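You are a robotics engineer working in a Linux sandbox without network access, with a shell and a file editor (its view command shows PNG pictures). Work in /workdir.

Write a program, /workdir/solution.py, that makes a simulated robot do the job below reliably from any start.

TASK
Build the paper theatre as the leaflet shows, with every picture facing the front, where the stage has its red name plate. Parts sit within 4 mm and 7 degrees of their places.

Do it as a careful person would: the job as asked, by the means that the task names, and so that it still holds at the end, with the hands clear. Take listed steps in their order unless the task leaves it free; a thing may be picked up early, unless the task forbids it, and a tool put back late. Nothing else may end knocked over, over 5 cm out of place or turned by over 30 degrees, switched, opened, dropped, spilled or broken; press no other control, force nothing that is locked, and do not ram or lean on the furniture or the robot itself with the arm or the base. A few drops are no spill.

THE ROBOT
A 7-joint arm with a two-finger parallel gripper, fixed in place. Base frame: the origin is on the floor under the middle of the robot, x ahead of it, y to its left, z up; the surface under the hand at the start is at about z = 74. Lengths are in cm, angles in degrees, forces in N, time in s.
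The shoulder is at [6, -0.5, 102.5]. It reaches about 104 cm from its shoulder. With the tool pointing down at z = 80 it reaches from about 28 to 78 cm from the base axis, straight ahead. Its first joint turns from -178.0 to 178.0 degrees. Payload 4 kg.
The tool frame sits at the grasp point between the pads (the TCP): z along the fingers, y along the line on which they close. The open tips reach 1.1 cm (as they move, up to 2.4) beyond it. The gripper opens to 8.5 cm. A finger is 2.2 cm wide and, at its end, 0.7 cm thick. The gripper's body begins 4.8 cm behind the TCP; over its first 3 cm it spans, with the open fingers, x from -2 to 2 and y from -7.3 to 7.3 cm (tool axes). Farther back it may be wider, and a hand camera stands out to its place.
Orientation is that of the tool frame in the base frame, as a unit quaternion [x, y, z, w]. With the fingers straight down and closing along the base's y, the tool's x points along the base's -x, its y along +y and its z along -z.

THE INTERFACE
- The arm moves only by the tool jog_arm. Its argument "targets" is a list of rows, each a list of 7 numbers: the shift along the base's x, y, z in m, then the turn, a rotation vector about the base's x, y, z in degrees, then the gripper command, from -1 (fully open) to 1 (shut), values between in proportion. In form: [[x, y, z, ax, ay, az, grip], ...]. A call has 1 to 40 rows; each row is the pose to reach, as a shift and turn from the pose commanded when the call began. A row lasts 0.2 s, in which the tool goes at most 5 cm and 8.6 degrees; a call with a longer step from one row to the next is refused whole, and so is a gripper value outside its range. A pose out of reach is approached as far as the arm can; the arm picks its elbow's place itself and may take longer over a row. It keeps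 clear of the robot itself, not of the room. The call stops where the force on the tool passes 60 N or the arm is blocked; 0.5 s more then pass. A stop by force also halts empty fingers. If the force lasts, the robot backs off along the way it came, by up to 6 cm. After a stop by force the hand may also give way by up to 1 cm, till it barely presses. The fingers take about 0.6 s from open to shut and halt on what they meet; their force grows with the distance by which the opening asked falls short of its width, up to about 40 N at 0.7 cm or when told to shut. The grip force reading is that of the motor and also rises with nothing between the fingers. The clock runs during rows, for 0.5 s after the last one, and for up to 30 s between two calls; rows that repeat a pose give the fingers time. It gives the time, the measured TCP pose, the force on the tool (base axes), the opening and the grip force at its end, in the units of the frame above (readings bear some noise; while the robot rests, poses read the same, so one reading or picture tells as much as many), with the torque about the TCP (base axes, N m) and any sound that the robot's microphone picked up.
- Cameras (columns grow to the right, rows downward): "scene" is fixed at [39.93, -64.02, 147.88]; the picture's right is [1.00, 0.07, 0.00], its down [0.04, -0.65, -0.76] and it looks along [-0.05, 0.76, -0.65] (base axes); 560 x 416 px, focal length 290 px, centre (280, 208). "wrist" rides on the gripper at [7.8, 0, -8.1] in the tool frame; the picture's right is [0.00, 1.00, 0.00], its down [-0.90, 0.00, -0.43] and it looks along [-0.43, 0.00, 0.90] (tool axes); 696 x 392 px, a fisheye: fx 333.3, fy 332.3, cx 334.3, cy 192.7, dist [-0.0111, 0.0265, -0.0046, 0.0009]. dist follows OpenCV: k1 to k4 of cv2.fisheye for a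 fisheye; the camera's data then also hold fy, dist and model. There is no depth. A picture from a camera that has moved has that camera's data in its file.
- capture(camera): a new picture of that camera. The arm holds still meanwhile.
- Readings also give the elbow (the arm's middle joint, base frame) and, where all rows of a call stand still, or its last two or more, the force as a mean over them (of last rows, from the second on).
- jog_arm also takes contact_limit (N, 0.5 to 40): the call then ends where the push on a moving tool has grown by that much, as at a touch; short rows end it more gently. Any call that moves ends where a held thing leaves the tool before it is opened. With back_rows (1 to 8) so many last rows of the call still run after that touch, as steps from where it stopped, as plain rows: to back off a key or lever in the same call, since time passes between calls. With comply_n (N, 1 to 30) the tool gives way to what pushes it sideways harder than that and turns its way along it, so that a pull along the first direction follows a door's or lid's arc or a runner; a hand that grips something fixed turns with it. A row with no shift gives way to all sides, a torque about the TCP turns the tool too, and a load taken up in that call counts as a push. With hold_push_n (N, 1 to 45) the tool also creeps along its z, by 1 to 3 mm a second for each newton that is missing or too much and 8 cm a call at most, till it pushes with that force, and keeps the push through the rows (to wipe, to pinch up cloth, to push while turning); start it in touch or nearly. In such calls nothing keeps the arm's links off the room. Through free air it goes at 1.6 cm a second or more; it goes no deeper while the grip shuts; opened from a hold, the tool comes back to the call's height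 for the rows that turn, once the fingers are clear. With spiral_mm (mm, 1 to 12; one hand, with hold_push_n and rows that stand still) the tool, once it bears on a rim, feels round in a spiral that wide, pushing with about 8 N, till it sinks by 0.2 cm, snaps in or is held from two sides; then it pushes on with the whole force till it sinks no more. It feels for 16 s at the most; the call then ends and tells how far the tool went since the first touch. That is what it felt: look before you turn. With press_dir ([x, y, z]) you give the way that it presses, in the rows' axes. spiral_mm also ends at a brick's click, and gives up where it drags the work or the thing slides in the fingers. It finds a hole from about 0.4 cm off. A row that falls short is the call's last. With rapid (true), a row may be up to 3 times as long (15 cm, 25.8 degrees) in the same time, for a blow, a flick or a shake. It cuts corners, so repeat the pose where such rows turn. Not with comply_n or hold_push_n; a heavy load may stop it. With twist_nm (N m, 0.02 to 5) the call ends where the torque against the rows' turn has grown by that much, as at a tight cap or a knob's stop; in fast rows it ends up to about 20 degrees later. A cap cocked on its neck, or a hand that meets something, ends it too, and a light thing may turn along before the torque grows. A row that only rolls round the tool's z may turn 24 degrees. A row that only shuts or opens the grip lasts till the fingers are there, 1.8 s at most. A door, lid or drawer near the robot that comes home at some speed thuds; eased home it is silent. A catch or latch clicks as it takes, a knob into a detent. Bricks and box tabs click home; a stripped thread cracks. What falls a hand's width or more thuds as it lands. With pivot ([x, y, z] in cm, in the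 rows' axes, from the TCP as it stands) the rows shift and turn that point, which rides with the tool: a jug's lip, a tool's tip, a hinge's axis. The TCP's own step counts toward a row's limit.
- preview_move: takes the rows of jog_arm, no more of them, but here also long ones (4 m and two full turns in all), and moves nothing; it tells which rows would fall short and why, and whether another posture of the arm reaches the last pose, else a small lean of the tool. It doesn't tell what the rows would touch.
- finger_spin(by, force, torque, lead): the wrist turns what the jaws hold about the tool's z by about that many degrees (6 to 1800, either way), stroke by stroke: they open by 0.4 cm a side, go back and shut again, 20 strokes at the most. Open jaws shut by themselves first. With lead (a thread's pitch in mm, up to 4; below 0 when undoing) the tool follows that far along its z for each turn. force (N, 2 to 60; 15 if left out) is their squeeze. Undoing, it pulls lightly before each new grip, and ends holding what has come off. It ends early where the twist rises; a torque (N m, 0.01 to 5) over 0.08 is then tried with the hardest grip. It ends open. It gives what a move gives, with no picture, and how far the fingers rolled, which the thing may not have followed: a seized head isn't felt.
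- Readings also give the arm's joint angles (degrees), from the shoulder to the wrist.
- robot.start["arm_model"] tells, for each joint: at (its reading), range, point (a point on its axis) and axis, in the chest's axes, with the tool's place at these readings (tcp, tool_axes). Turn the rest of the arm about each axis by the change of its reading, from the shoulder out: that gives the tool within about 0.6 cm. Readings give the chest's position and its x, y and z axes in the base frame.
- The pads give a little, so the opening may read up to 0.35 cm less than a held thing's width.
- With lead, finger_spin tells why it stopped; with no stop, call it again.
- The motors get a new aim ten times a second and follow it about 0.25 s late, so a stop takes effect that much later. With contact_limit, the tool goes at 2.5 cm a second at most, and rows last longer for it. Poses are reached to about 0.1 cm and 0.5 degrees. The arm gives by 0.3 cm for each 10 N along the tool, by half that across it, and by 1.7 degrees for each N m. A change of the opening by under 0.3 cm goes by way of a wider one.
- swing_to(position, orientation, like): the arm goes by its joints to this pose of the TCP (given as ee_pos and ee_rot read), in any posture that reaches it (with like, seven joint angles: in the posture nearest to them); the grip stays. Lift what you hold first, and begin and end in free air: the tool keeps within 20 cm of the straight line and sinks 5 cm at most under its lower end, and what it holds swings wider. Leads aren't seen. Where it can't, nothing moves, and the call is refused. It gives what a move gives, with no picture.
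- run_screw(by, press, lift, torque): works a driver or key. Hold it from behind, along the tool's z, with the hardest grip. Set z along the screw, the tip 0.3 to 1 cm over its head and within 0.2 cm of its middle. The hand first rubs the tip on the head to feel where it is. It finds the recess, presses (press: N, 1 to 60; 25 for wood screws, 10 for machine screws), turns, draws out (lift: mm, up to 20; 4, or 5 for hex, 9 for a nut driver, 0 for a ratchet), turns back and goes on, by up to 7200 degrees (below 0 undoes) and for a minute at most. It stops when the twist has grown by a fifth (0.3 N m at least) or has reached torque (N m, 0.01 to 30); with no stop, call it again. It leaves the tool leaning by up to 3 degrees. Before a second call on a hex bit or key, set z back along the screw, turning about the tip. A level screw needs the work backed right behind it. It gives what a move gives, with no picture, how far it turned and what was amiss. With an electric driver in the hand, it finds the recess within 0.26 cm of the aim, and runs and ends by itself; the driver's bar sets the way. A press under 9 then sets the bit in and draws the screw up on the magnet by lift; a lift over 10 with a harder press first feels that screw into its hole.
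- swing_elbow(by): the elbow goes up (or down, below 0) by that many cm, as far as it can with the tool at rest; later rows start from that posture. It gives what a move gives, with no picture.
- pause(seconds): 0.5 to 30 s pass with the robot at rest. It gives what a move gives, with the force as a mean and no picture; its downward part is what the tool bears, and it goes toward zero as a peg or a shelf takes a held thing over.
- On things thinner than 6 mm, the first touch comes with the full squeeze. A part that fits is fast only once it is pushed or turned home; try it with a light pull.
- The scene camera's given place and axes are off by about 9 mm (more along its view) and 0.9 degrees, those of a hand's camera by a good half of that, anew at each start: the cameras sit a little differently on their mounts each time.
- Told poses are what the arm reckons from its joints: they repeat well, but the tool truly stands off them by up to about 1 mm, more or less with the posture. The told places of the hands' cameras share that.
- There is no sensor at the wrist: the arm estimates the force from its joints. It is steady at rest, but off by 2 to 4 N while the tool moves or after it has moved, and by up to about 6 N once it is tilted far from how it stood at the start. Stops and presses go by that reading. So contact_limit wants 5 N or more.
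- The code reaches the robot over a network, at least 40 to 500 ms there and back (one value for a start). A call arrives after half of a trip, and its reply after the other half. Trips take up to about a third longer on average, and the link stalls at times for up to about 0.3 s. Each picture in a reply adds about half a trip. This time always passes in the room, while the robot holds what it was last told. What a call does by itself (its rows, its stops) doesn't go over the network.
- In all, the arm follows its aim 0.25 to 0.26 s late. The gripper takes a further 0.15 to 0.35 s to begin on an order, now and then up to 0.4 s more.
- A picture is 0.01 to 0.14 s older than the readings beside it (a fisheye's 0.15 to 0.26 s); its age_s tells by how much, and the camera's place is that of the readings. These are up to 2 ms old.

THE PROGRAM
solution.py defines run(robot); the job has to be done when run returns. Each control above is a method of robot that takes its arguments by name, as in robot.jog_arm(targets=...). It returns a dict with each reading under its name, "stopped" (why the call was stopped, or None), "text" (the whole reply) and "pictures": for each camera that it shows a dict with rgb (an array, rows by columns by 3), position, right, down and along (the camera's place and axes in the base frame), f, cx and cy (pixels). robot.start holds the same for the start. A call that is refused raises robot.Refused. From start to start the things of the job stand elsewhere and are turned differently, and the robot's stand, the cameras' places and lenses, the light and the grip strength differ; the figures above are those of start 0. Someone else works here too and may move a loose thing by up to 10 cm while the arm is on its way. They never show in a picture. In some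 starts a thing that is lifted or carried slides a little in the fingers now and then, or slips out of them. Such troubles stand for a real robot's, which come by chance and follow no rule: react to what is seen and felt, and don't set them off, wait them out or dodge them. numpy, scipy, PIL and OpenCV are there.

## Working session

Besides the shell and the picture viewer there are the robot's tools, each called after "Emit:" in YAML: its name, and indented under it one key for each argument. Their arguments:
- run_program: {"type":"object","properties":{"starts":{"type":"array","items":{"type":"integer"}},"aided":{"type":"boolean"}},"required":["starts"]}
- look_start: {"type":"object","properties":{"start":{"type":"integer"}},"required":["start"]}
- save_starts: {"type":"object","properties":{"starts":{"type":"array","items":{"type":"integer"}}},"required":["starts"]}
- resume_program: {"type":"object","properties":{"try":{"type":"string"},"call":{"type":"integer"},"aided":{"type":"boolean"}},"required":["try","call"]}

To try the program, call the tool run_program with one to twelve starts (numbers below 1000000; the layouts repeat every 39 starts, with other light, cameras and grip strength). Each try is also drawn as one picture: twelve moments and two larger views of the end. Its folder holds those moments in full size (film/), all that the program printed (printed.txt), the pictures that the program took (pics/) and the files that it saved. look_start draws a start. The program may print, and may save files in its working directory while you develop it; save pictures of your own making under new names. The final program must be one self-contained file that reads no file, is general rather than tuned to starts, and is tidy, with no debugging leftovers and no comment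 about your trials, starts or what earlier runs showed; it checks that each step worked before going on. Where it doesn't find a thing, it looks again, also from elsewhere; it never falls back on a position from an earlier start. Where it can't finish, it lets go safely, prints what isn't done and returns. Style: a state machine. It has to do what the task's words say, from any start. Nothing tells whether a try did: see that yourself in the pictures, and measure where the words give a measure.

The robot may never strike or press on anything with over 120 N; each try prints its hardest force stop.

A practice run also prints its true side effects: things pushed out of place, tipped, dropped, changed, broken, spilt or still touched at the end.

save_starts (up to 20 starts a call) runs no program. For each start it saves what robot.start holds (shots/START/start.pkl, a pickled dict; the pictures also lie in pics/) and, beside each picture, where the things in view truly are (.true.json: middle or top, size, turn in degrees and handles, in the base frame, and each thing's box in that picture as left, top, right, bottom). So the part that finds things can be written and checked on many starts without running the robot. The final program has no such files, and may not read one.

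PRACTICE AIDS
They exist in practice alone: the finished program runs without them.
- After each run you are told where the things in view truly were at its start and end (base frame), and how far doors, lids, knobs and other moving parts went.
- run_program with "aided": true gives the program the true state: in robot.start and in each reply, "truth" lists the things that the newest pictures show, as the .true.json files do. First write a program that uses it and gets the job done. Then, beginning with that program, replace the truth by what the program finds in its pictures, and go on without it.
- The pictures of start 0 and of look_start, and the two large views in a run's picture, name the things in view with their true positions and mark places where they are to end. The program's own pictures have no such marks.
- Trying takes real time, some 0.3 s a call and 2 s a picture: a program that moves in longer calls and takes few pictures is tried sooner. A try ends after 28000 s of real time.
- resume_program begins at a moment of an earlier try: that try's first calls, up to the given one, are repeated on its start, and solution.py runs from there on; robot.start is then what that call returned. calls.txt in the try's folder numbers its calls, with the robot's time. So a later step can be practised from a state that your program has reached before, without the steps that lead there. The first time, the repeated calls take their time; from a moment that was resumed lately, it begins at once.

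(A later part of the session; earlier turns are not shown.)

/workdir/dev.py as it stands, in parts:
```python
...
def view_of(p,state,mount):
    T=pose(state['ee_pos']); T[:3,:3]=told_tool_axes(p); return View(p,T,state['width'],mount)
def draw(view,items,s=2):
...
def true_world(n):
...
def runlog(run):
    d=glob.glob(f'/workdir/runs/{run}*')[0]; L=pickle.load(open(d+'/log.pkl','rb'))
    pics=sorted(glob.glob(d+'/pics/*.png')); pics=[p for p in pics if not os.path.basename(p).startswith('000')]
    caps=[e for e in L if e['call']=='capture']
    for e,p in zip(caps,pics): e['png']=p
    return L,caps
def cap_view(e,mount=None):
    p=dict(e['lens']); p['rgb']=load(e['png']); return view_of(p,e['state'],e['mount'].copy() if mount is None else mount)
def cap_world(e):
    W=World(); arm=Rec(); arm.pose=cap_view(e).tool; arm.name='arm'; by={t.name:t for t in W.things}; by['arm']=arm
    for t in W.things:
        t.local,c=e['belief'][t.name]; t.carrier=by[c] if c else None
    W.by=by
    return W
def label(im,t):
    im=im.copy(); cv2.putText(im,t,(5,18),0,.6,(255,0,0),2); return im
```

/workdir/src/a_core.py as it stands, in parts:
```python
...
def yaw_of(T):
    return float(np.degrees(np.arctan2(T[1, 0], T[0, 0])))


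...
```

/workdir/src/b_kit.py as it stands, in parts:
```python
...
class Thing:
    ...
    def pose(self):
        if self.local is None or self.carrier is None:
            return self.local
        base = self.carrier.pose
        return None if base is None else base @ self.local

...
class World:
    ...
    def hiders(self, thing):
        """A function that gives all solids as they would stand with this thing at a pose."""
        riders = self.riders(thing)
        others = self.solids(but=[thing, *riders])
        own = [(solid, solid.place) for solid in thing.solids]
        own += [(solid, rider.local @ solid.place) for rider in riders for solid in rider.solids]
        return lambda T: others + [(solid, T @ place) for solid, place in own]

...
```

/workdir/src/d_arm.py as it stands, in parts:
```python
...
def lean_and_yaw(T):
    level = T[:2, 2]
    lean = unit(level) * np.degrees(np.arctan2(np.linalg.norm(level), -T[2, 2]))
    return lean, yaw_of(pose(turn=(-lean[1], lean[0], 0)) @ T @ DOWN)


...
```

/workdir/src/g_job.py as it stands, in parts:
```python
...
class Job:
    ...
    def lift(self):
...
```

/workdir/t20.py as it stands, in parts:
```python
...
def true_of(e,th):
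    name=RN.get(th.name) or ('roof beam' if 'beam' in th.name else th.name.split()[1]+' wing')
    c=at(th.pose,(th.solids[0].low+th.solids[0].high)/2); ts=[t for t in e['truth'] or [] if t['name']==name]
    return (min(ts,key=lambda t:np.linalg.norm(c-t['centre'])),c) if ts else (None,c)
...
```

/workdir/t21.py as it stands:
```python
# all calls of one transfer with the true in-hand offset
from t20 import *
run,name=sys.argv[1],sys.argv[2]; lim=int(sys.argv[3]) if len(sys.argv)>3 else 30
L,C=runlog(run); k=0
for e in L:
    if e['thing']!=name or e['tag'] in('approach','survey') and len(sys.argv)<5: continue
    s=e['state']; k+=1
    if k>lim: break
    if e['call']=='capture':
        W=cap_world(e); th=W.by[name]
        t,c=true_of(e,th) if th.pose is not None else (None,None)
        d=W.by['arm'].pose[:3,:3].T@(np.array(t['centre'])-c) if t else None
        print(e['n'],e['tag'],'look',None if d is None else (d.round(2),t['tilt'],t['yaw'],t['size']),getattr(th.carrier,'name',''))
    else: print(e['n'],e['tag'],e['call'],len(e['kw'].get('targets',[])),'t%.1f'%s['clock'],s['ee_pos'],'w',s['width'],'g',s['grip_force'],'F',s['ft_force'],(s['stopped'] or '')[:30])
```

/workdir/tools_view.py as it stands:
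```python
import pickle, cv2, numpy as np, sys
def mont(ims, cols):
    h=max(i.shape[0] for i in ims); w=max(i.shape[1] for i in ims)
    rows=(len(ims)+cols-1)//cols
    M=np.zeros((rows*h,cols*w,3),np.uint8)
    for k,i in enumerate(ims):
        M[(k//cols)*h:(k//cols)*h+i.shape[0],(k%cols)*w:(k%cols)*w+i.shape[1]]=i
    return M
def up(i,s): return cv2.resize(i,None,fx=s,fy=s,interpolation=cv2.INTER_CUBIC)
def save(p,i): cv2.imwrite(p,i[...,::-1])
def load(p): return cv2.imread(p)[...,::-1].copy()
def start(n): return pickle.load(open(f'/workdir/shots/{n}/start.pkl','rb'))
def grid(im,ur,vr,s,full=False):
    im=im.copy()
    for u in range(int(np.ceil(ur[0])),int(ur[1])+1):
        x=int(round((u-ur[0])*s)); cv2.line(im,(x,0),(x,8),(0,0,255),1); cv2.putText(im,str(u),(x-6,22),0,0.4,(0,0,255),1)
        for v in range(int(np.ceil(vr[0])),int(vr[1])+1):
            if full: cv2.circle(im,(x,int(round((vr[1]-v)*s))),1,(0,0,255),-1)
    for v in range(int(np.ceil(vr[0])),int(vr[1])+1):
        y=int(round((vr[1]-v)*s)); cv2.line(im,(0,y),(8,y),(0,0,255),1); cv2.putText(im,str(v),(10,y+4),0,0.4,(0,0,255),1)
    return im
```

View /workdir/v/a.png

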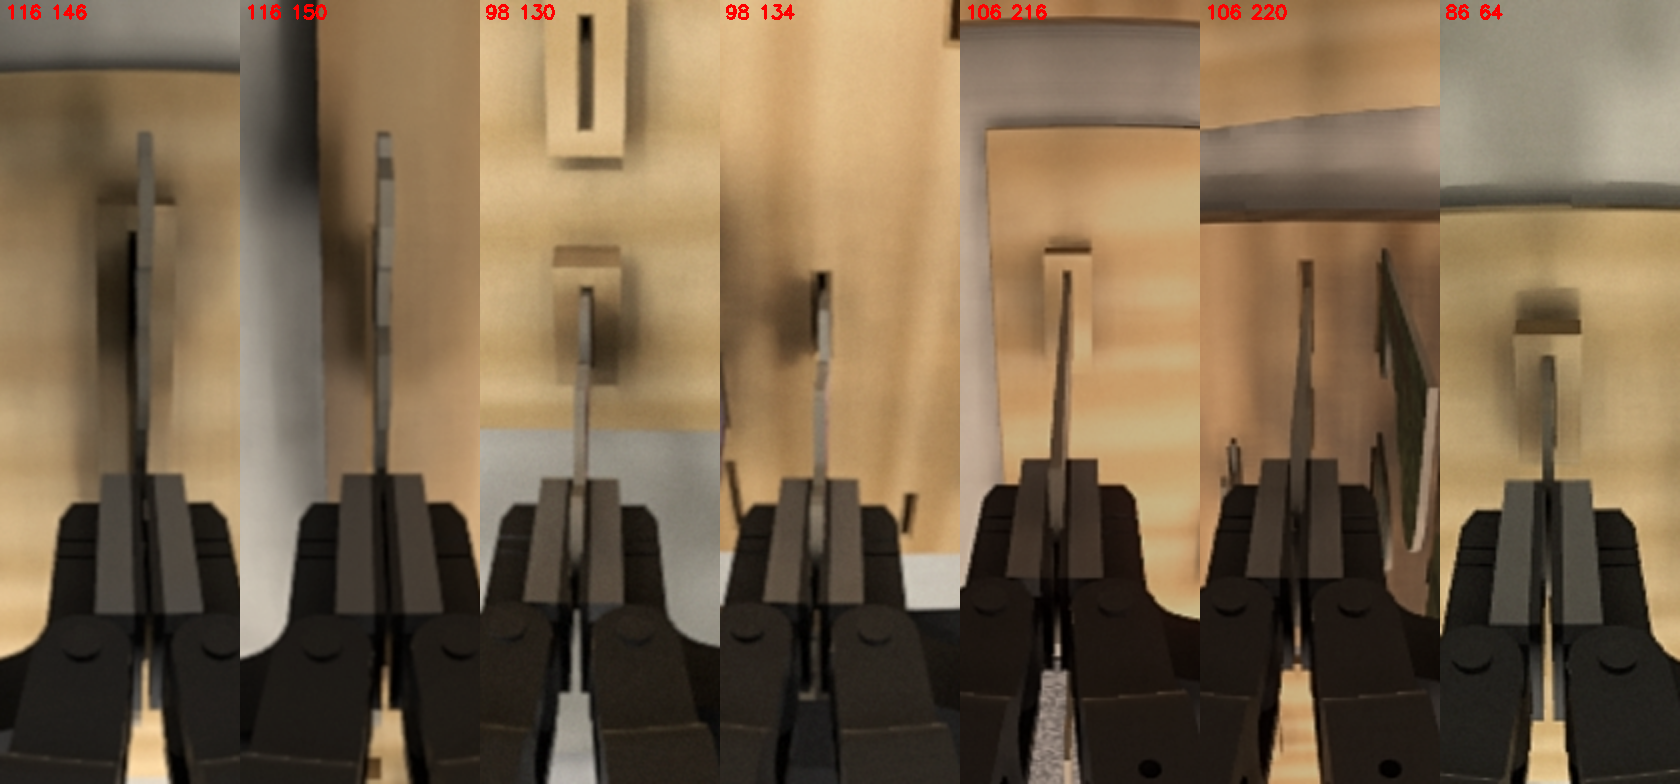

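View /workdir/runs/016_start98/film.png

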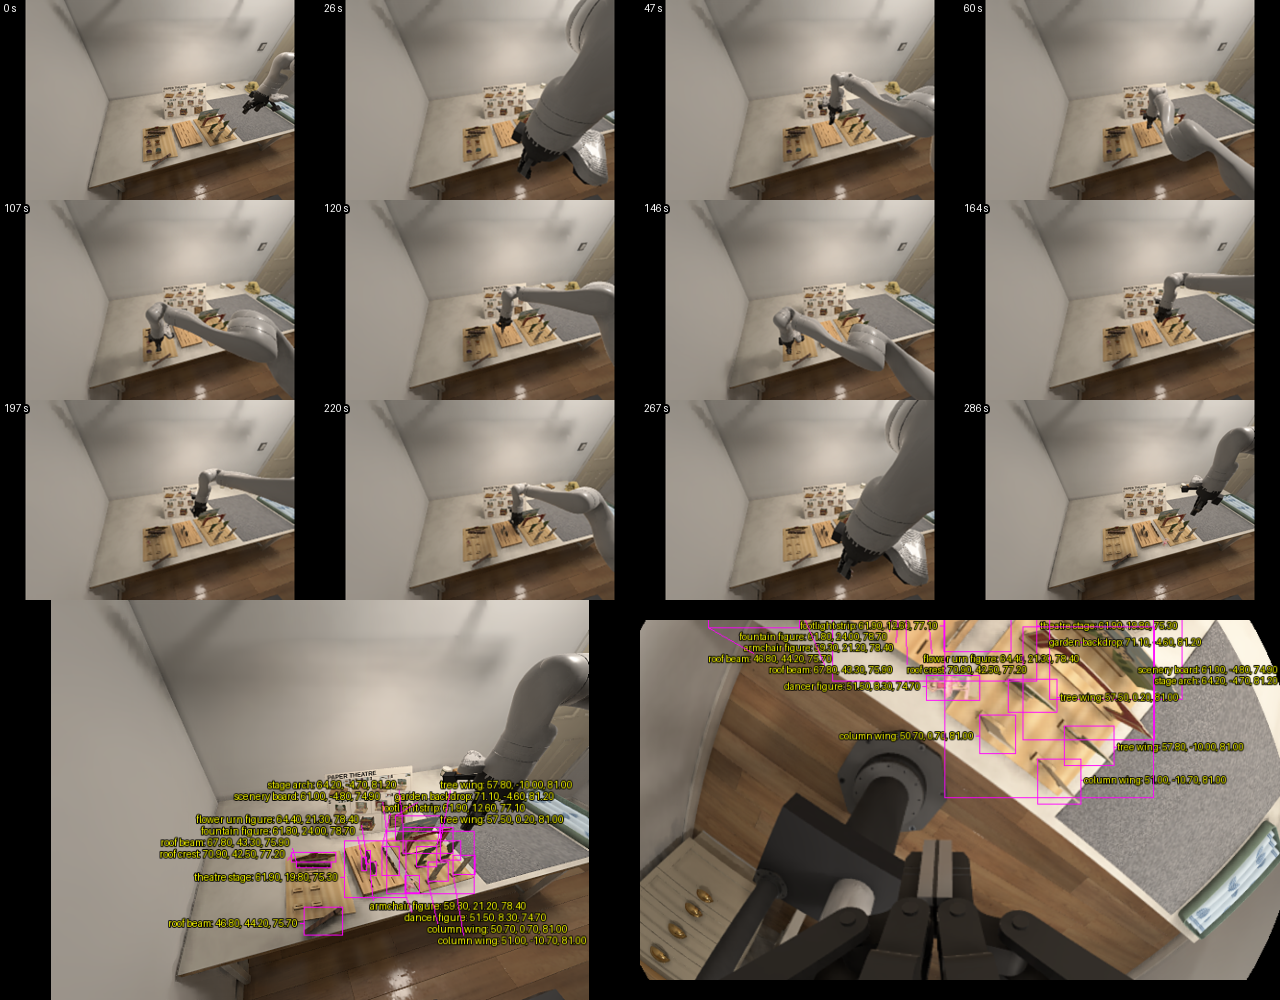

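```bash
cd /workdir && export OMP_NUM_THREADS=1 OPENBLAS_NUM_THREADS=1 && cat > t23.py <<'E'
from dev import *
ims=[]
for n in range(40):
    s=start(n); p=s['pictures']['scene']; W=true_world(n); c=W.stage.pose[:3,3]
    d=np.linalg.norm(c-p['position'])
    print(n,np.round(p['position']),np.round(p['along'],2),p['rgb'].shape[:2],round(p['f']),'d %.0f cm/px %.2f'%(d,d/p['f']),p.get('dist'),end=' | ' if n%2==0 else '\n')
    if n in (0,1,3,5,7,9,11,14): ims.append(label(p['rgb'],str(n)))
save('v/a.png',mont(ims,3))
E
python3 t23.py
```

```text
0 [ 40. -64. 148.] [-0.05  0.76 -0.65] (416, 560) 290 d 102 cm/px 0.35 None | 1 [ 41. -49. 148.] [ 0.5   0.53 -0.68] (416, 560) 217 d 100 cm/px 0.46 None
2 [  6.  49. 148.] [ 0.47 -0.6  -0.65] (416, 560) 218 d 101 cm/px 0.46 None | 3 [ 40. -64. 132.] [-0.22  0.75 -0.62] (416, 560) 232 d 93 cm/px 0.40 None
4 [ 40. -49. 148.] [ 0.17  0.72 -0.68] (416, 560) 285 d 99 cm/px 0.35 None | 5 [  6. -49. 132.] [ 0.44  0.64 -0.63] (416, 560) 234 d 80 cm/px 0.34 None
6 [ 40. -49. 148.] [-0.16  0.55 -0.82] (416, 560) 268 d 90 cm/px 0.34 None | 7 [ 23. -49. 132.] [ 0.71  0.52 -0.48] (416, 560) 238 d 97 cm/px 0.41 None
8 [  5. -64. 132.] [ 0.38  0.69 -0.62] (416, 560) 232 d 108 cm/px 0.47 None | 9 [ 23.  49. 132.] [ 0.53 -0.44 -0.72] (416, 560) 209 d 72 cm/px 0.34 None
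10 [ 40. -64. 132.] [-0.05  0.79 -0.61] (416, 560) 212 d 104 cm/px 0.49 None | 11 [  6. -64. 148.] [ 0.53  0.61 -0.6 ] (416, 560) 241 d 112 cm/px 0.46 None
12 [ 40. -64. 132.] [-0.14  0.75 -0.64] (416, 560) 253 d 90 cm/px 0.35 None | 13 [ 40.  49. 132.] [ 0.35 -0.65 -0.67] (416, 560) 243 d 77 cm/px 0.32 None
14 [  5.  49. 148.] [ 0.35 -0.57 -0.74] (416, 560) 288 d 102 cm/px 0.35 None | 15 [ 41. -49. 148.] [ 0.43  0.42 -0.8 ] (416, 560) 223 d 94 cm/px 0.42 None
16 [ 40.  50. 148.] [-0.05 -0.33 -0.94] (416, 560) 219 d 88 cm/px 0.40 None | 17 [ 41.  49. 147.] [ 0.34 -0.33 -0.88] (416, 560) 278 d 88 cm/px 0.32 None
18 [  5.  49. 132.] [ 0.37 -0.68 -0.63] (416, 560) 222 d 86 cm/px 0.38 None | 19 [ 40.  64. 148.] [ 0.22 -0.43 -0.88] (416, 560) 235 d 91 cm/px 0.39 None
20 [  6.  50. 148.] [ 0.52 -0.24 -0.82] (416, 560) 223 d 97 cm/px 0.44 None | 21 [ 23. -49. 132.] [ 0.48  0.67 -0.57] (416, 560) 288 d 94 cm/px 0.33 None
22 [ 41. -64. 148.] [ 0.45  0.5  -0.74] (416, 560) 290 d 101 cm/px 0.35 None | 23 [  6. -64. 148.] [ 0.82  0.46 -0.33] (416, 560) 240 d 120 cm/px 0.50 None
24 [  5.  49. 148.] [ 0.15 -0.55 -0.82] (416, 560) 214 d 95 cm/px 0.44 None | 25 [ 22. -49. 148.] [ 0.29  0.48 -0.83] (416, 560) 249 d 94 cm/px 0.38 None
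26 [ 23.  64. 132.] [ 0.55 -0.6  -0.58] (416, 560) 281 d 86 cm/px 0.31 None | 27 [  6. -64. 132.] [ 0.57  0.74 -0.36] (416, 560) 267 d 100 cm/px 0.38 None
28 [ 23.  50. 148.] [ 0.47 -0.14 -0.87] (416, 560) 213 d 80 cm/px 0.37 None | 29 [ 22. -64. 132.] [ 0.29  0.83 -0.48] (416, 560) 262 d 95 cm/px 0.36 None
30 [ 40. -49. 132.] [ 0.35  0.78 -0.51] (416, 560) 218 d 85 cm/px 0.39 None | 31 [ 41. -49. 148.] [ 0.47  0.43 -0.77] (416, 560) 242 d 95 cm/px 0.39 None
32 [ 22.  64. 132.] [ 0.35 -0.66 -0.67] (416, 560) 261 d 89 cm/px 0.34 None | 33 [ 40.  49. 132.] [ 0.09 -0.54 -0.84] (416, 560) 233 d 74 cm/px 0.32 None
34 [ 23. -49. 132.] [ 0.46  0.44 -0.78] (416, 560) 289 d 85 cm/px 0.29 None | 35 [ 23. -50. 148.] [ 0.55  0.22 -0.81] (416, 560) 223 d 97 cm/px 0.43 None
36 [ 22. -49. 148.] [-0.23  0.51 -0.83] (416, 560) 215 d 98 cm/px 0.45 None | 37 [  5.  64. 148.] [ 0.22 -0.49 -0.84] (416, 560) 261 d 103 cm/px 0.40 None
38 [  6.  64. 132.] [ 0.75 -0.53 -0.4 ] (416, 560) 218 d 94 cm/px 0.43 None | 39 [ 41.  49. 132.] [ 0.46 -0.58 -0.68] (416, 560) 191 d 75 cm/px 0.39 None
```

View /workdir/v/a.png

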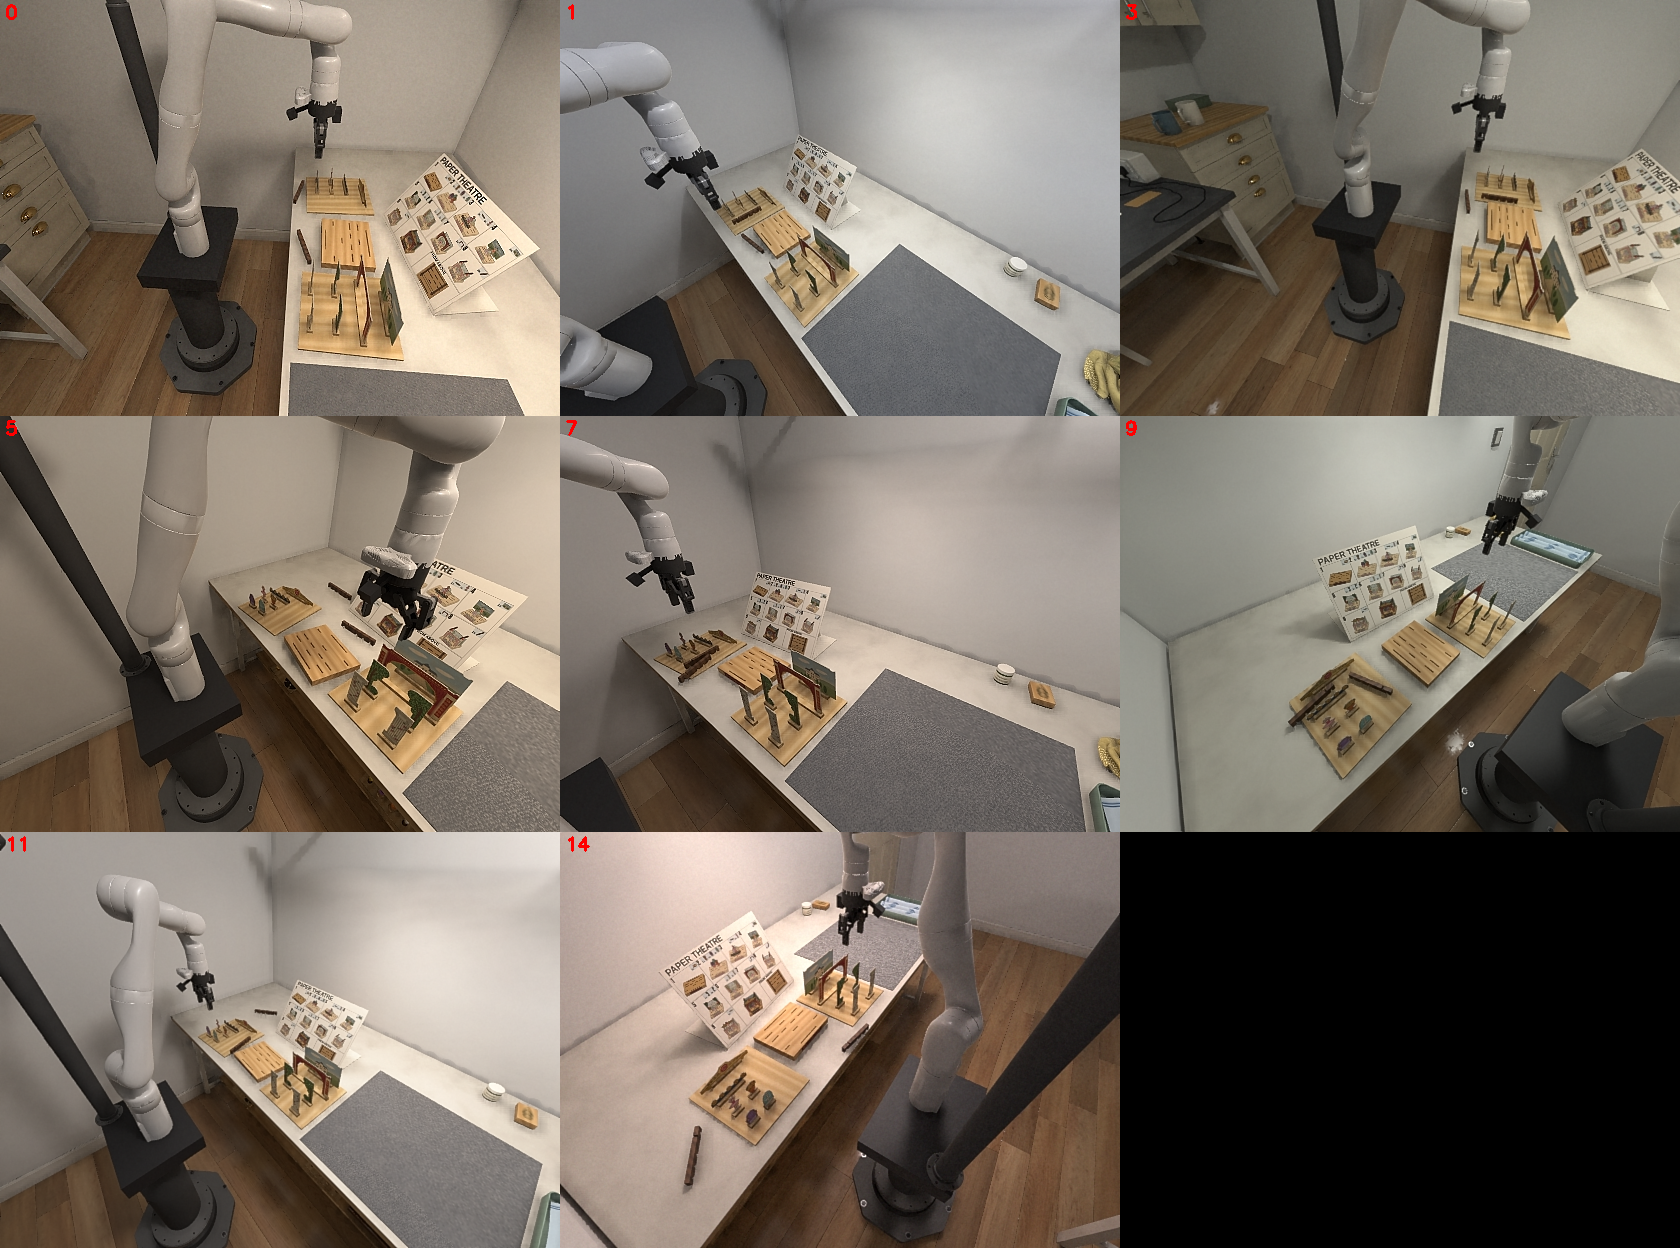

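```bash
cd /workdir && export OMP_NUM_THREADS=1 OPENBLAS_NUM_THREADS=1
cat > t24.py <<'E'
from t20 import *
run,name,lo,hi=sys.argv[1],sys.argv[2],int(sys.argv[3]),int(sys.argv[4])
L,C=runlog(run); ims=[]
for e in C:
    if not lo<=e['n']<=hi: continue
    W=cap_world(e); th=W.by[name]
    if th.pose is None: continue
    t,c=true_of(e,th); v=cap_view(e)
    print(e['n'],e['tag'],e['thing'],getattr(th.carrier,'name',None),'belief',c.round(2),round(yaw_of(th.pose)),th.pose[2,:3].round(2),'true',t and (t['centre'],t['yaw'],t['tilt']))
    ims.append(label(draw(v,[(th.edges,th.pose,W.hiders(th)(th.pose))],1),'%d %s'%(e['n'],e['tag'])))
save('v/a.png',mont(ims[:6],2))
E
cat runs/016_start82/printed.txt; python3 t24.py 016_start82 "first beam" 60 200 | tail -16
```

```text
<24 survey after calibrate_camera ><49 survey after calibrate_camera >Stopped: could not pick up the first beam. Not in place: crest, first beam, second beam.
clock 562.1 cpu 66 calls 355
158 carry footlights None belief [58.78 60.92 75.1 ] 154 [0. 0. 1.] true ([58.8, 60.9, 75.1], 64.0, 0)
160 align footlights None belief [58.78 60.92 75.1 ] 154 [0. 0. 1.] true ([58.8, 60.9, 75.1], 64.0, 0)
162 align footlights None belief [58.78 60.92 75.1 ] 154 [0. 0. 1.] true ([58.8, 60.9, 75.1], 64.0, 0)
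164 align footlights None belief [58.78 60.92 75.1 ] 154 [0. 0. 1.] true ([58.8, 60.9, 75.1], 64.0, 0)
169 verify footlights None belief [58.78 60.92 75.1 ] 154 [0. 0. 1.] true ([58.8, 60.9, 75.1], 64.0, 0)
172 approach dancer None belief [58.78 60.92 75.1 ] 154 [0. 0. 1.] true ([58.8, 60.9, 75.1], 64.0, 0)
174 approach dancer None belief [58.78 60.92 75.1 ] 154 [0. 0. 1.] true ([58.8, 60.9, 75.1], 64.0, 0)
178 lift dancer None belief [58.78 60.92 75.1 ] 154 [0. 0. 1.] true ([58.8, 60.9, 75.1], 64.0, 0)
180 carry dancer None belief [58.78 60.92 75.1 ] 154 [0. 0. 1.] true ([58.8, 60.9, 75.1], 64.0, 0)
182 align dancer None belief [58.78 60.92 75.1 ] 154 [0. 0. 1.] true ([58.8, 60.9, 75.1], 64.0, 0)
184 align dancer None belief [58.78 60.92 75.1 ] 154 [0. 0. 1.] true ([58.8, 60.9, 75.1], 64.0, 0)
186 align dancer None belief [58.78 60.92 75.1 ] 154 [0. 0. 1.] true ([58.8, 60.9, 75.1], 64.0, 0)
191 verify dancer None belief [58.78 60.92 75.1 ] 154 [0. 0. 1.] true ([58.8, 60.9, 75.1], 64.0, 0)
194 approach backdrop None belief [58.78 60.92 75.1 ] 154 [0. 0. 1.] true ([58.8, 60.9, 75.1], 64.0, 0)
196 approach backdrop None belief [58.78 60.92 75.1 ] 154 [0. 0. 1.] true ([58.8, 60.9, 75.1], 64.0, 0)
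200 lift backdrop None belief [58.78 60.92 75.1 ] 154 [0. 0. 1.] true ([58.8, 60.9, 75.1], 64.0, 0)
```

```bash
cd /workdir && export OMP_NUM_THREADS=1 OPENBLAS_NUM_THREADS=1 && python3 t24.py 016_start82 "first beam" 320 400 | tail -16; python3 - <<'E'
from dev import *
L,C=runlog('016_start82')
print([(e['n'],e['tag'],e['state']['ee_pos']) for e in L[-32:-20]])
E
```

```text
323 verify arch None belief [58.78 60.92 75.1 ] 154 [0. 0. 1.] true ([58.8, 60.9, 75.1], 64.0, 0)
326 approach first beam None belief [58.78 60.92 75.1 ] 154 [0. 0. 1.] true ([58.8, 60.9, 75.1], 64.0, 0)
329 approach first beam None belief [59.14 62.09 75.09] 153 [0. 0. 1.] true ([58.8, 60.9, 75.1], 64.0, 0)
332 approach first beam None belief [58.89 60.72 75.1 ] 154 [0. 0. 1.] true ([58.8, 60.9, 75.1], 64.0, 0)
335 approach first beam None belief [59.13 62.06 75.08] 153 [0. 0. 1.] true ([58.8, 60.9, 75.1], 64.0, 0)
338 approach first beam None belief [58.88 60.77 75.1 ] 153 [0. 0. 1.] true ([58.8, 60.9, 75.1], 64.0, 0)
341 approach first beam None belief [59.63 61.87 75.08] 154 [0. 0. 1.] true ([58.8, 60.9, 75.1], 64.0, 0)
344 approach first beam None belief [58.92 60.73 75.1 ] 154 [0. 0. 1.] true ([58.8, 60.9, 75.1], 64.0, 0)
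347 approach first beam None belief [59.14 62.13 75.08] 154 [0. 0. 1.] true ([58.8, 60.9, 75.1], 64.0, 0)
350 approach first beam None belief [58.89 60.73 75.1 ] 153 [0. 0. 1.] true ([58.8, 60.9, 75.1], 64.0, 0)
353 approach first beam None belief [59.13 62.11 75.08] 154 [0. 0. 1.] true ([58.8, 60.9, 75.1], 64.0, 0)
[(324, 'approach', [59.75, 59.29, 93.39]), (325, 'approach', [59.76, 59.28, 93.38]), (326, 'approach', [59.76, 59.28, 93.38]), (327, 'approach', [60.16, 60.44, 93.36]), (328, 'approach', [60.15, 60.44, 93.35]), (329, 'approach', [60.15, 60.44, 93.35]), (330, 'approach', [59.85, 59.11, 93.47]), (331, 'approach', [59.85, 59.08, 93.4]), (332, 'approach', [59.85, 59.08, 93.4]), (333, 'approach', [60.08, 60.5, 93.37]), (334, 'approach', [60.08, 60.5, 93.42]), (335, 'approach', [60.08, 60.5, 93.42])]
```

View /workdir/v/a.png

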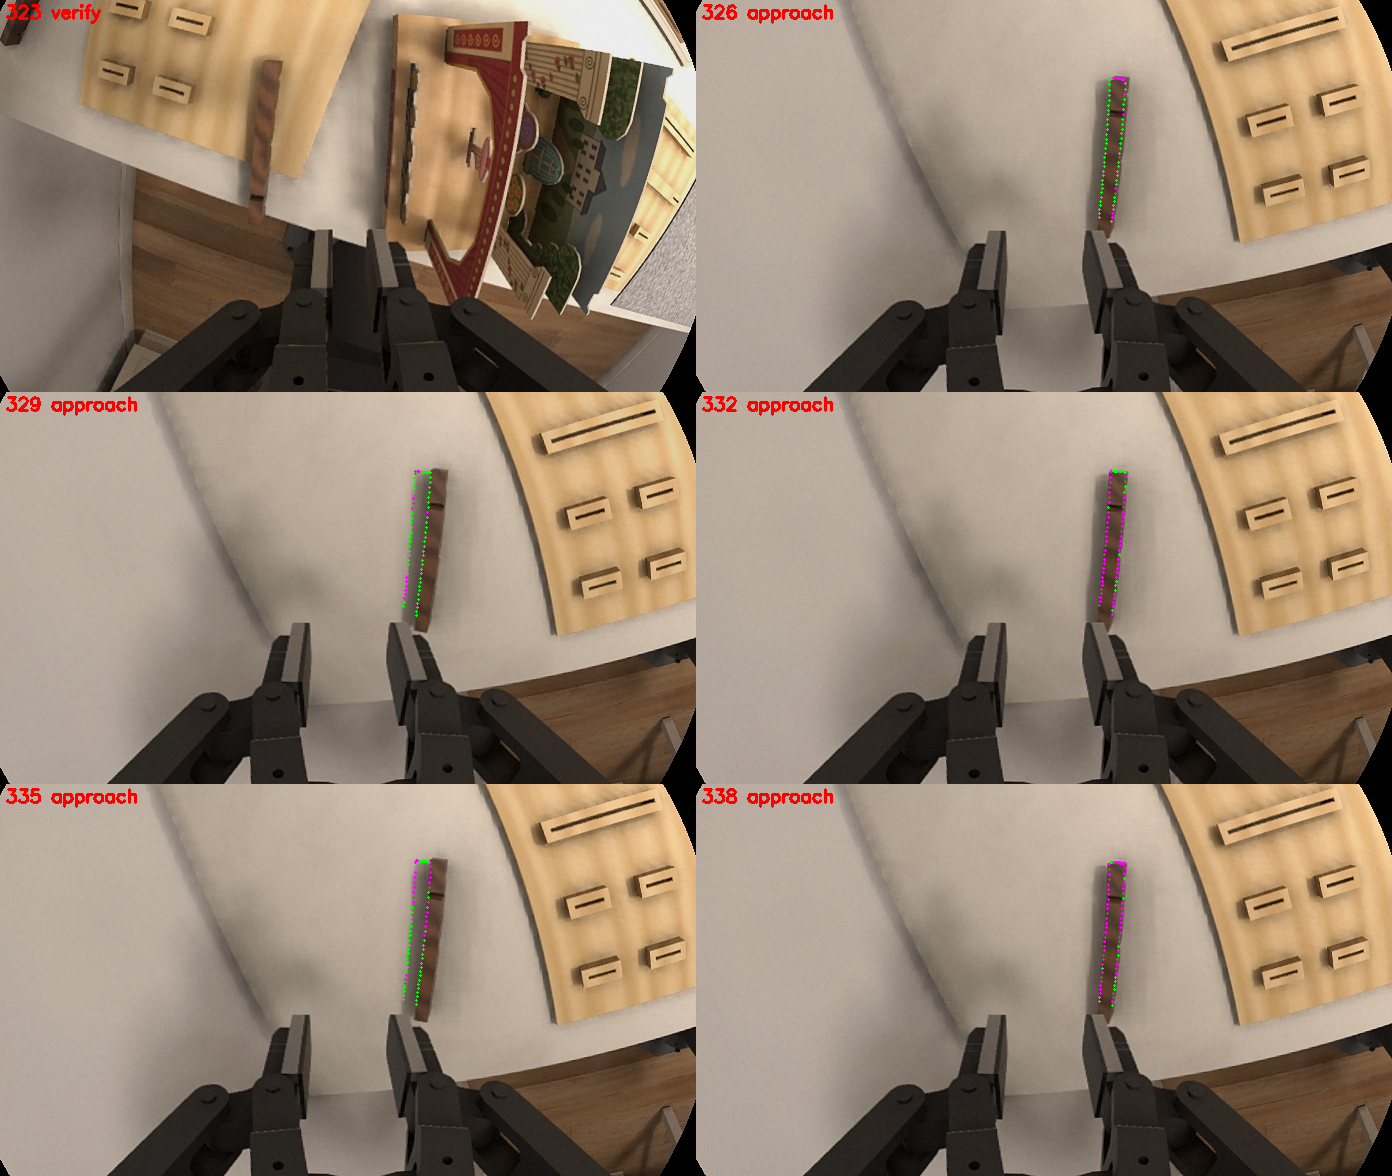

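```bash
cd /workdir && export OMP_NUM_THREADS=1 OPENBLAS_NUM_THREADS=1 && cat runs/016_start93/printed.txt; python3 - <<'E'
from t20 import *
L,C=runlog('016_start93')
for e in C:
    if 'beam' not in e['thing'] or e['tag']=='survey': continue
    W=cap_world(e); th=W.by[e['thing']]
    if th.pose is None: continue
    t,c=true_of(e,th)
    print(e['n'],e['tag'],e['thing'][:3],getattr(th.carrier,'name','')[:5],'belief',c.round(2),round(yaw_of(th.pose)),th.pose[2,:3].round(2),'true',t and (t['centre'],t['yaw'],t['tilt']))
E
```

```text
<306 survey after grip second be>[337 insert first bea touch][344 insert first bea touch][351 insert first bea touch]<406 survey after carry second be><420 survey after carry second be><434 survey after carry second be><448 survey after carry second be><462 survey after carry second be><476 survey after carry second be><490 survey after carry second be><504 survey after carry second be><518 survey after carry second be>[540 insert second be touch]Stopped: could not keep track of the things. Not in place: crest, second beam.
clock 830.5 cpu 69 calls 544
146 approach sec  belief [62.22 17.61 74.6 ] -175 [ 0. -1.  0.] true ([62.2, 17.6, 74.6], -63.0, 90)
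148 approach sec  belief [62.21 17.64 74.57] -175 [ 0. -1.  0.] true ([62.2, 17.6, 74.6], -63.0, 90)
152 lift sec arm belief [62.23 17.57 76.53] -175 [ 0. -1. -0.] true ([62.2, 17.6, 76.5], 53.0, 90)
154 carry sec arm belief [59.76 22.64 91.15] -179 [ 0. -1.  0.] true ([59.8, 22.6, 91.1], 65.0, 89)
156 align sec arm belief [59.66 22.67 76.81] -179 [-0. -1. -0.] true ([59.7, 22.7, 76.8], 156.0, 90)
158 align sec arm belief [59.64 22.56 76.23] -179 [ 0. -1.  0.] true ([59.7, 22.6, 76.2], 65.0, 89)
160 align sec arm belief [59.7  22.65 75.79] -178 [ 0. -1. -0.] true ([59.7, 22.6, 75.7], 20.0, 90)
300 approach sec figur belief [59.7  22.62 75.43] -179 [ 0. -1.  0.] true ([59.8, 22.6, 75.4], 82.0, 90)
302 approach sec figur belief [59.91 22.68 75.5 ] -179 [-0. -1.  0.] true ([59.8, 22.6, 75.4], 82.0, 90)
321 approach fir  belief [46.63 23.47 75.06] 90 [0. 0. 1.] true ([46.7, 23.4, 75.1], -1.0, 0)
323 approach fir  belief [46.67 23.37 75.2 ] 89 [0. 0. 1.] true ([46.7, 23.4, 75.1], -1.0, 0)
327 lift fir arm belief [46.64 23.49 77.12] 89 [0. 0. 1.] true ([46.6, 23.5, 77.1], -1.0, 0)
330 carry fir arm belief [53.79  5.02 91.67] 94 [-0. -0.  1.] true ([53.8, 5.0, 91.6], 4.0, 0)
332 align fir arm belief [53.76  5.   90.06] 94 [-0. -0.  1.] true ([53.8, 5.0, 90.0], 4.0, 0)
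334 align fir arm belief [53.81  4.94 89.45] 94 [ 0. -0.  1.] true ([53.8, 5.1, 89.5], 4.0, 2)
336 align fir arm belief [53.8   4.97 88.94] 94 [-0.    0.01  1.  ] true ([53.7, 5.4, 88.2], 4.0, 1)
339 align fir arm belief [53.83  4.98 90.04] 94 [ 0. -0.  1.] true ([53.7, 5.4, 89.2], 4.0, 1)
341 align fir arm belief [53.74  5.25 89.4 ] 94 [0. 0. 1.] true ([53.7, 5.6, 88.6], 4.0, 2)
343 align fir arm belief [53.8   5.25 88.94] 94 [-0.  0.  1.] true ([53.7, 5.6, 88.2], 4.0, 2)
346 align fir arm belief [53.7   5.23 90.07] 94 [-0. -0.  1.] true ([53.6, 5.6, 89.4], 4.0, 1)
348 align fir arm belief [53.81  4.75 89.36] 94 [-0. -0.  1.] true ([53.7, 5.1, 88.6], 4.0, 1)
350 align fir arm belief [53.85  4.75 89.  ] 94 [-0. -0.  1.] true ([53.8, 5.1, 88.3], 4.0, 1)
353 align fir arm belief [53.86  4.72 90.08] 94 [ 0.01 -0.    1.  ] true ([53.8, 5.0, 89.6], 4.0, 0)
355 align fir arm belief [53.93  5.   89.38] 94 [0. 0. 1.] true ([53.9, 5.4, 88.7], 4.0, 1)
357 align fir arm belief [54.05  5.03 89.04] 94 [-0. -0.  1.] true ([54.0, 5.3, 88.3], 4.0, 3)
360 align fir arm belief [53.96  5.   89.56] 94 [-0.  0.  1.] true ([53.9, 5.2, 89.2], 4.0, 1)
362 align fir arm belief [53.57  4.96 89.4 ] 94 [0. 0. 1.] true ([53.5, 5.1, 89.3], 4.0, 1)
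364 align fir arm belief [53.59  4.95 88.99] 94 [-0.    0.01  1.  ] true ([53.6, 5.1, 88.9], 4.0, 1)
370 verify fir stage belief [53.8   4.98 87.62] 94 [0. 0. 1.] true ([53.8, 5.0, 87.7], 4.0, 0)
373 approach sec  belief [59.66 25.76 75.4 ] -179 [ 0. -1.  0.] true ([59.7, 25.8, 75.4], 83.0, 90)
375 approach sec  belief [59.8  25.78 75.53] -180 [ 0. -1.  0.] true ([59.7, 25.8, 75.4], 83.0, 90)
379 lift sec arm belief [59.78 25.71 77.51] -180 [ 0. -1. -0.] true ([56.7, 25.6, 77.4], -105.0, 90)
381 carry sec arm belief [ 54.26 -18.04  91.87] 90 [-0. -1.  0.] true ([54.2, -15.0, 91.8], 119.0, 90)
383 align sec arm belief [ 54.39 -18.02  76.92] 90 [-0. -1.  0.] true ([54.4, -15.0, 76.8], 125.0, 90)
385 align sec arm belief [ 54.38 -18.12  76.21] 90 [-0. -1.  0.] true ([54.3, -15.1, 76.1], 121.0, 90)
387 align sec arm belief [ 54.4  -18.13  75.77] 90 [-0. -1.  0.] true ([54.4, -15.1, 75.7], 124.0, 90)
394 approach sec scene belief [ 54.38 -18.07  75.4 ] 90 [ 0. -1.  0.] true ([54.4, -15.0, 75.4], 25.0, 90)
397 approach sec scene belief [ 54.41 -16.83  75.41] 90 [ 0. -1.  0.] true ([54.4, -15.0, 75.4], 25.0, 90)
399 approach sec scene belief [ 54.41 -16.83  75.37] 90 [ 0. -1.  0.] true ([54.4, -15.0, 75.4], 25.0, 90)
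403 lift sec arm belief [ 54.46 -16.21  77.37] 90 [-0. -1. -0.] true ([54.4, -14.9, 77.4], 170.0, 90)
405 carry sec arm belief [ 69.16 -31.14  98.43] -163 [-1.  0.  0.] true ([69.1, -31.1, 97.2], 90.0, 90)
419 carry sec arm belief [ 69.05 -31.13  98.52] 46 [-1. -0. -0.] true ([69.1, -31.1, 97.3], 90.0, 90)
433 carry sec arm belief [ 69.01 -31.18  98.52] 100 [-1. -0.  0.] true ([69.0, -31.2, 97.3], 90.0, 90)
447 carry sec arm belief [ 69.01 -31.08  98.43] 129 [-1. -0.  0.] true ([69.0, -31.1, 97.2], 90.0, 90)
461 carry sec arm belief [ 69.02 -31.1   98.43] 92 [-1.   -0.01  0.  ] true ([69.0, -31.1, 97.2], 90.0, 91)
475 carry sec arm belief [ 69.02 -31.16  98.53] 29 [-1. -0. -0.] true ([69.1, -31.2, 97.3], 90.0, 91)
489 carry sec arm belief [ 69.04 -31.15  98.5 ] 117 [-1. -0.  0.] true ([69.1, -31.1, 97.3], 90.0, 91)
503 carry sec arm belief [ 69.11 -31.11  98.48] 64 [-1. -0. -0.] true ([69.1, -31.1, 97.2], 90.0, 91)
517 carry sec arm belief [ 69.08 -31.08  98.47] 87 [-1. -0. -0.] true ([69.1, -31.1, 97.2], 91.0, 91)
531 carry sec arm belief [ 69.1  -30.99  98.49] 81 [-1. -0. -0.] true ([69.1, -31.0, 97.3], 90.0, 91)
533 carry sec arm belief [ 54.27 -16.11  91.93] 90 [-0.01 -1.    0.  ] true ([54.3, -14.9, 91.9], -134.0, 90)
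535 align sec arm belief [ 54.41 -16.22  76.87] 90 [ 0. -1. -0.] true ([54.4, -15.1, 76.9], -114.0, 91)
537 align sec arm belief [ 54.41 -16.38  76.14] 90 [-0. -1.  0.] true ([54.4, -15.2, 76.1], -94.0, 90)
539 align sec arm belief [ 54.45 -16.26  75.82] 90 [ 0. -1.  0.] true ([54.4, -15.2, 75.8], -97.0, 90)
```

```bash
cd /workdir && export OMP_NUM_THREADS=1 OPENBLAS_NUM_THREADS=1 && python3 - <<'E'
from t20 import *
L,C=runlog('016_start93')
for e in L:
    if e['n'] in (301,303,304,305,306,374,376,377,378,333,335,337):
        s=e['state']; print(e['n'],e['tag'],len(e['kw'].get('targets',[])),'t%.1f'%s['clock'],s['ee_pos'],np.round(lean_and_yaw(view_of({'right':0,'down':0,'along':0,'rgb':0},s,None).tool)[0]) if 0 else '', 'w',s['width'],'g',s['grip_force'],'F',s['ft_force'],(s['stopped'] or '')[:30], s['text'][-120:] if 'sound' in s['text'] else '')
ims=[]
for e in C:
    if e['n'] in (302,375,379,334,336,405):
        W=cap_world(e); th=W.by[e['thing']]; v=cap_view(e)
        ims.append(label(draw(v,[(th.edges,th.pose,W.hiders(th)(th.pose))],1),'%d %s'%(e['n'],e['tag'])))
save('v/a.png',mont(ims,2))
print(L[5]['state'].keys())
E
```

```text
301 approach 6 t452.4 [61.47, 22.7, 79.5]  w 4.2 g 0.0 F [1.0, 0.2, 0.0]  
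303 grip 6 t454.4 [61.72, 22.67, 78.16]  w 4.2 g 0.0 F [0.3, 1.2, -0.3]  
304 grip 1 t456.1 [61.77, 22.68, 78.38]  w 0.0 g 35.3 F [1.5, -1.2, 4.1]  
305 grip 1 t457.2 [61.66, 22.7, 78.2]  w 4.23 g 0.1 F [1.1, 0.9, 0.0]  
306 survey 12 t460.2 [44.77, 15.46, 95.96]  w 4.23 g 0.0 F [1.6, 0.1, 0.4]  
333 align 3 t510.0 [53.91, 3.43, 91.42]  w 1.19 g 43.9 F [1.3, -0.5, 0.2]  
335 align 4 t511.6 [53.86, 3.83, 90.15]  w 1.19 g 43.6 F [0.8, -0.4, 0.8]  
337 insert 11 t514.5 [53.87, 3.9, 89.67]  w 1.19 g 43.4 F [-1.2, -1.4, 1.2] stopped in row 10: the force o 
374 approach 6 t559.2 [61.39, 25.84, 79.48]  w 4.17 g 0.0 F [1.2, -0.2, -0.5]  
376 grip 6 t561.2 [61.47, 25.74, 78.13]  w 4.17 g 0.0 F [1.5, 0.3, -0.5]  
377 grip 1 t563.1 [61.47, 25.74, 78.13]  w 2.2 g 44.2 F [2.0, 0.9, -0.5]  
378 lift 6 t564.9 [61.46, 25.72, 80.12]  w 2.2 g 44.1 F [0.4, 1.2, -0.4]  
dict_keys(['stopped', 'text', 'clock', 'ee_pos', 'ee_rot', 'ft_force', 'mean force', 'moment', 'width', 'grip_force', 'joint angles', 'elbow', "joints allow a turn about the tool's z of", 'chest position', 'chest axes'])
```

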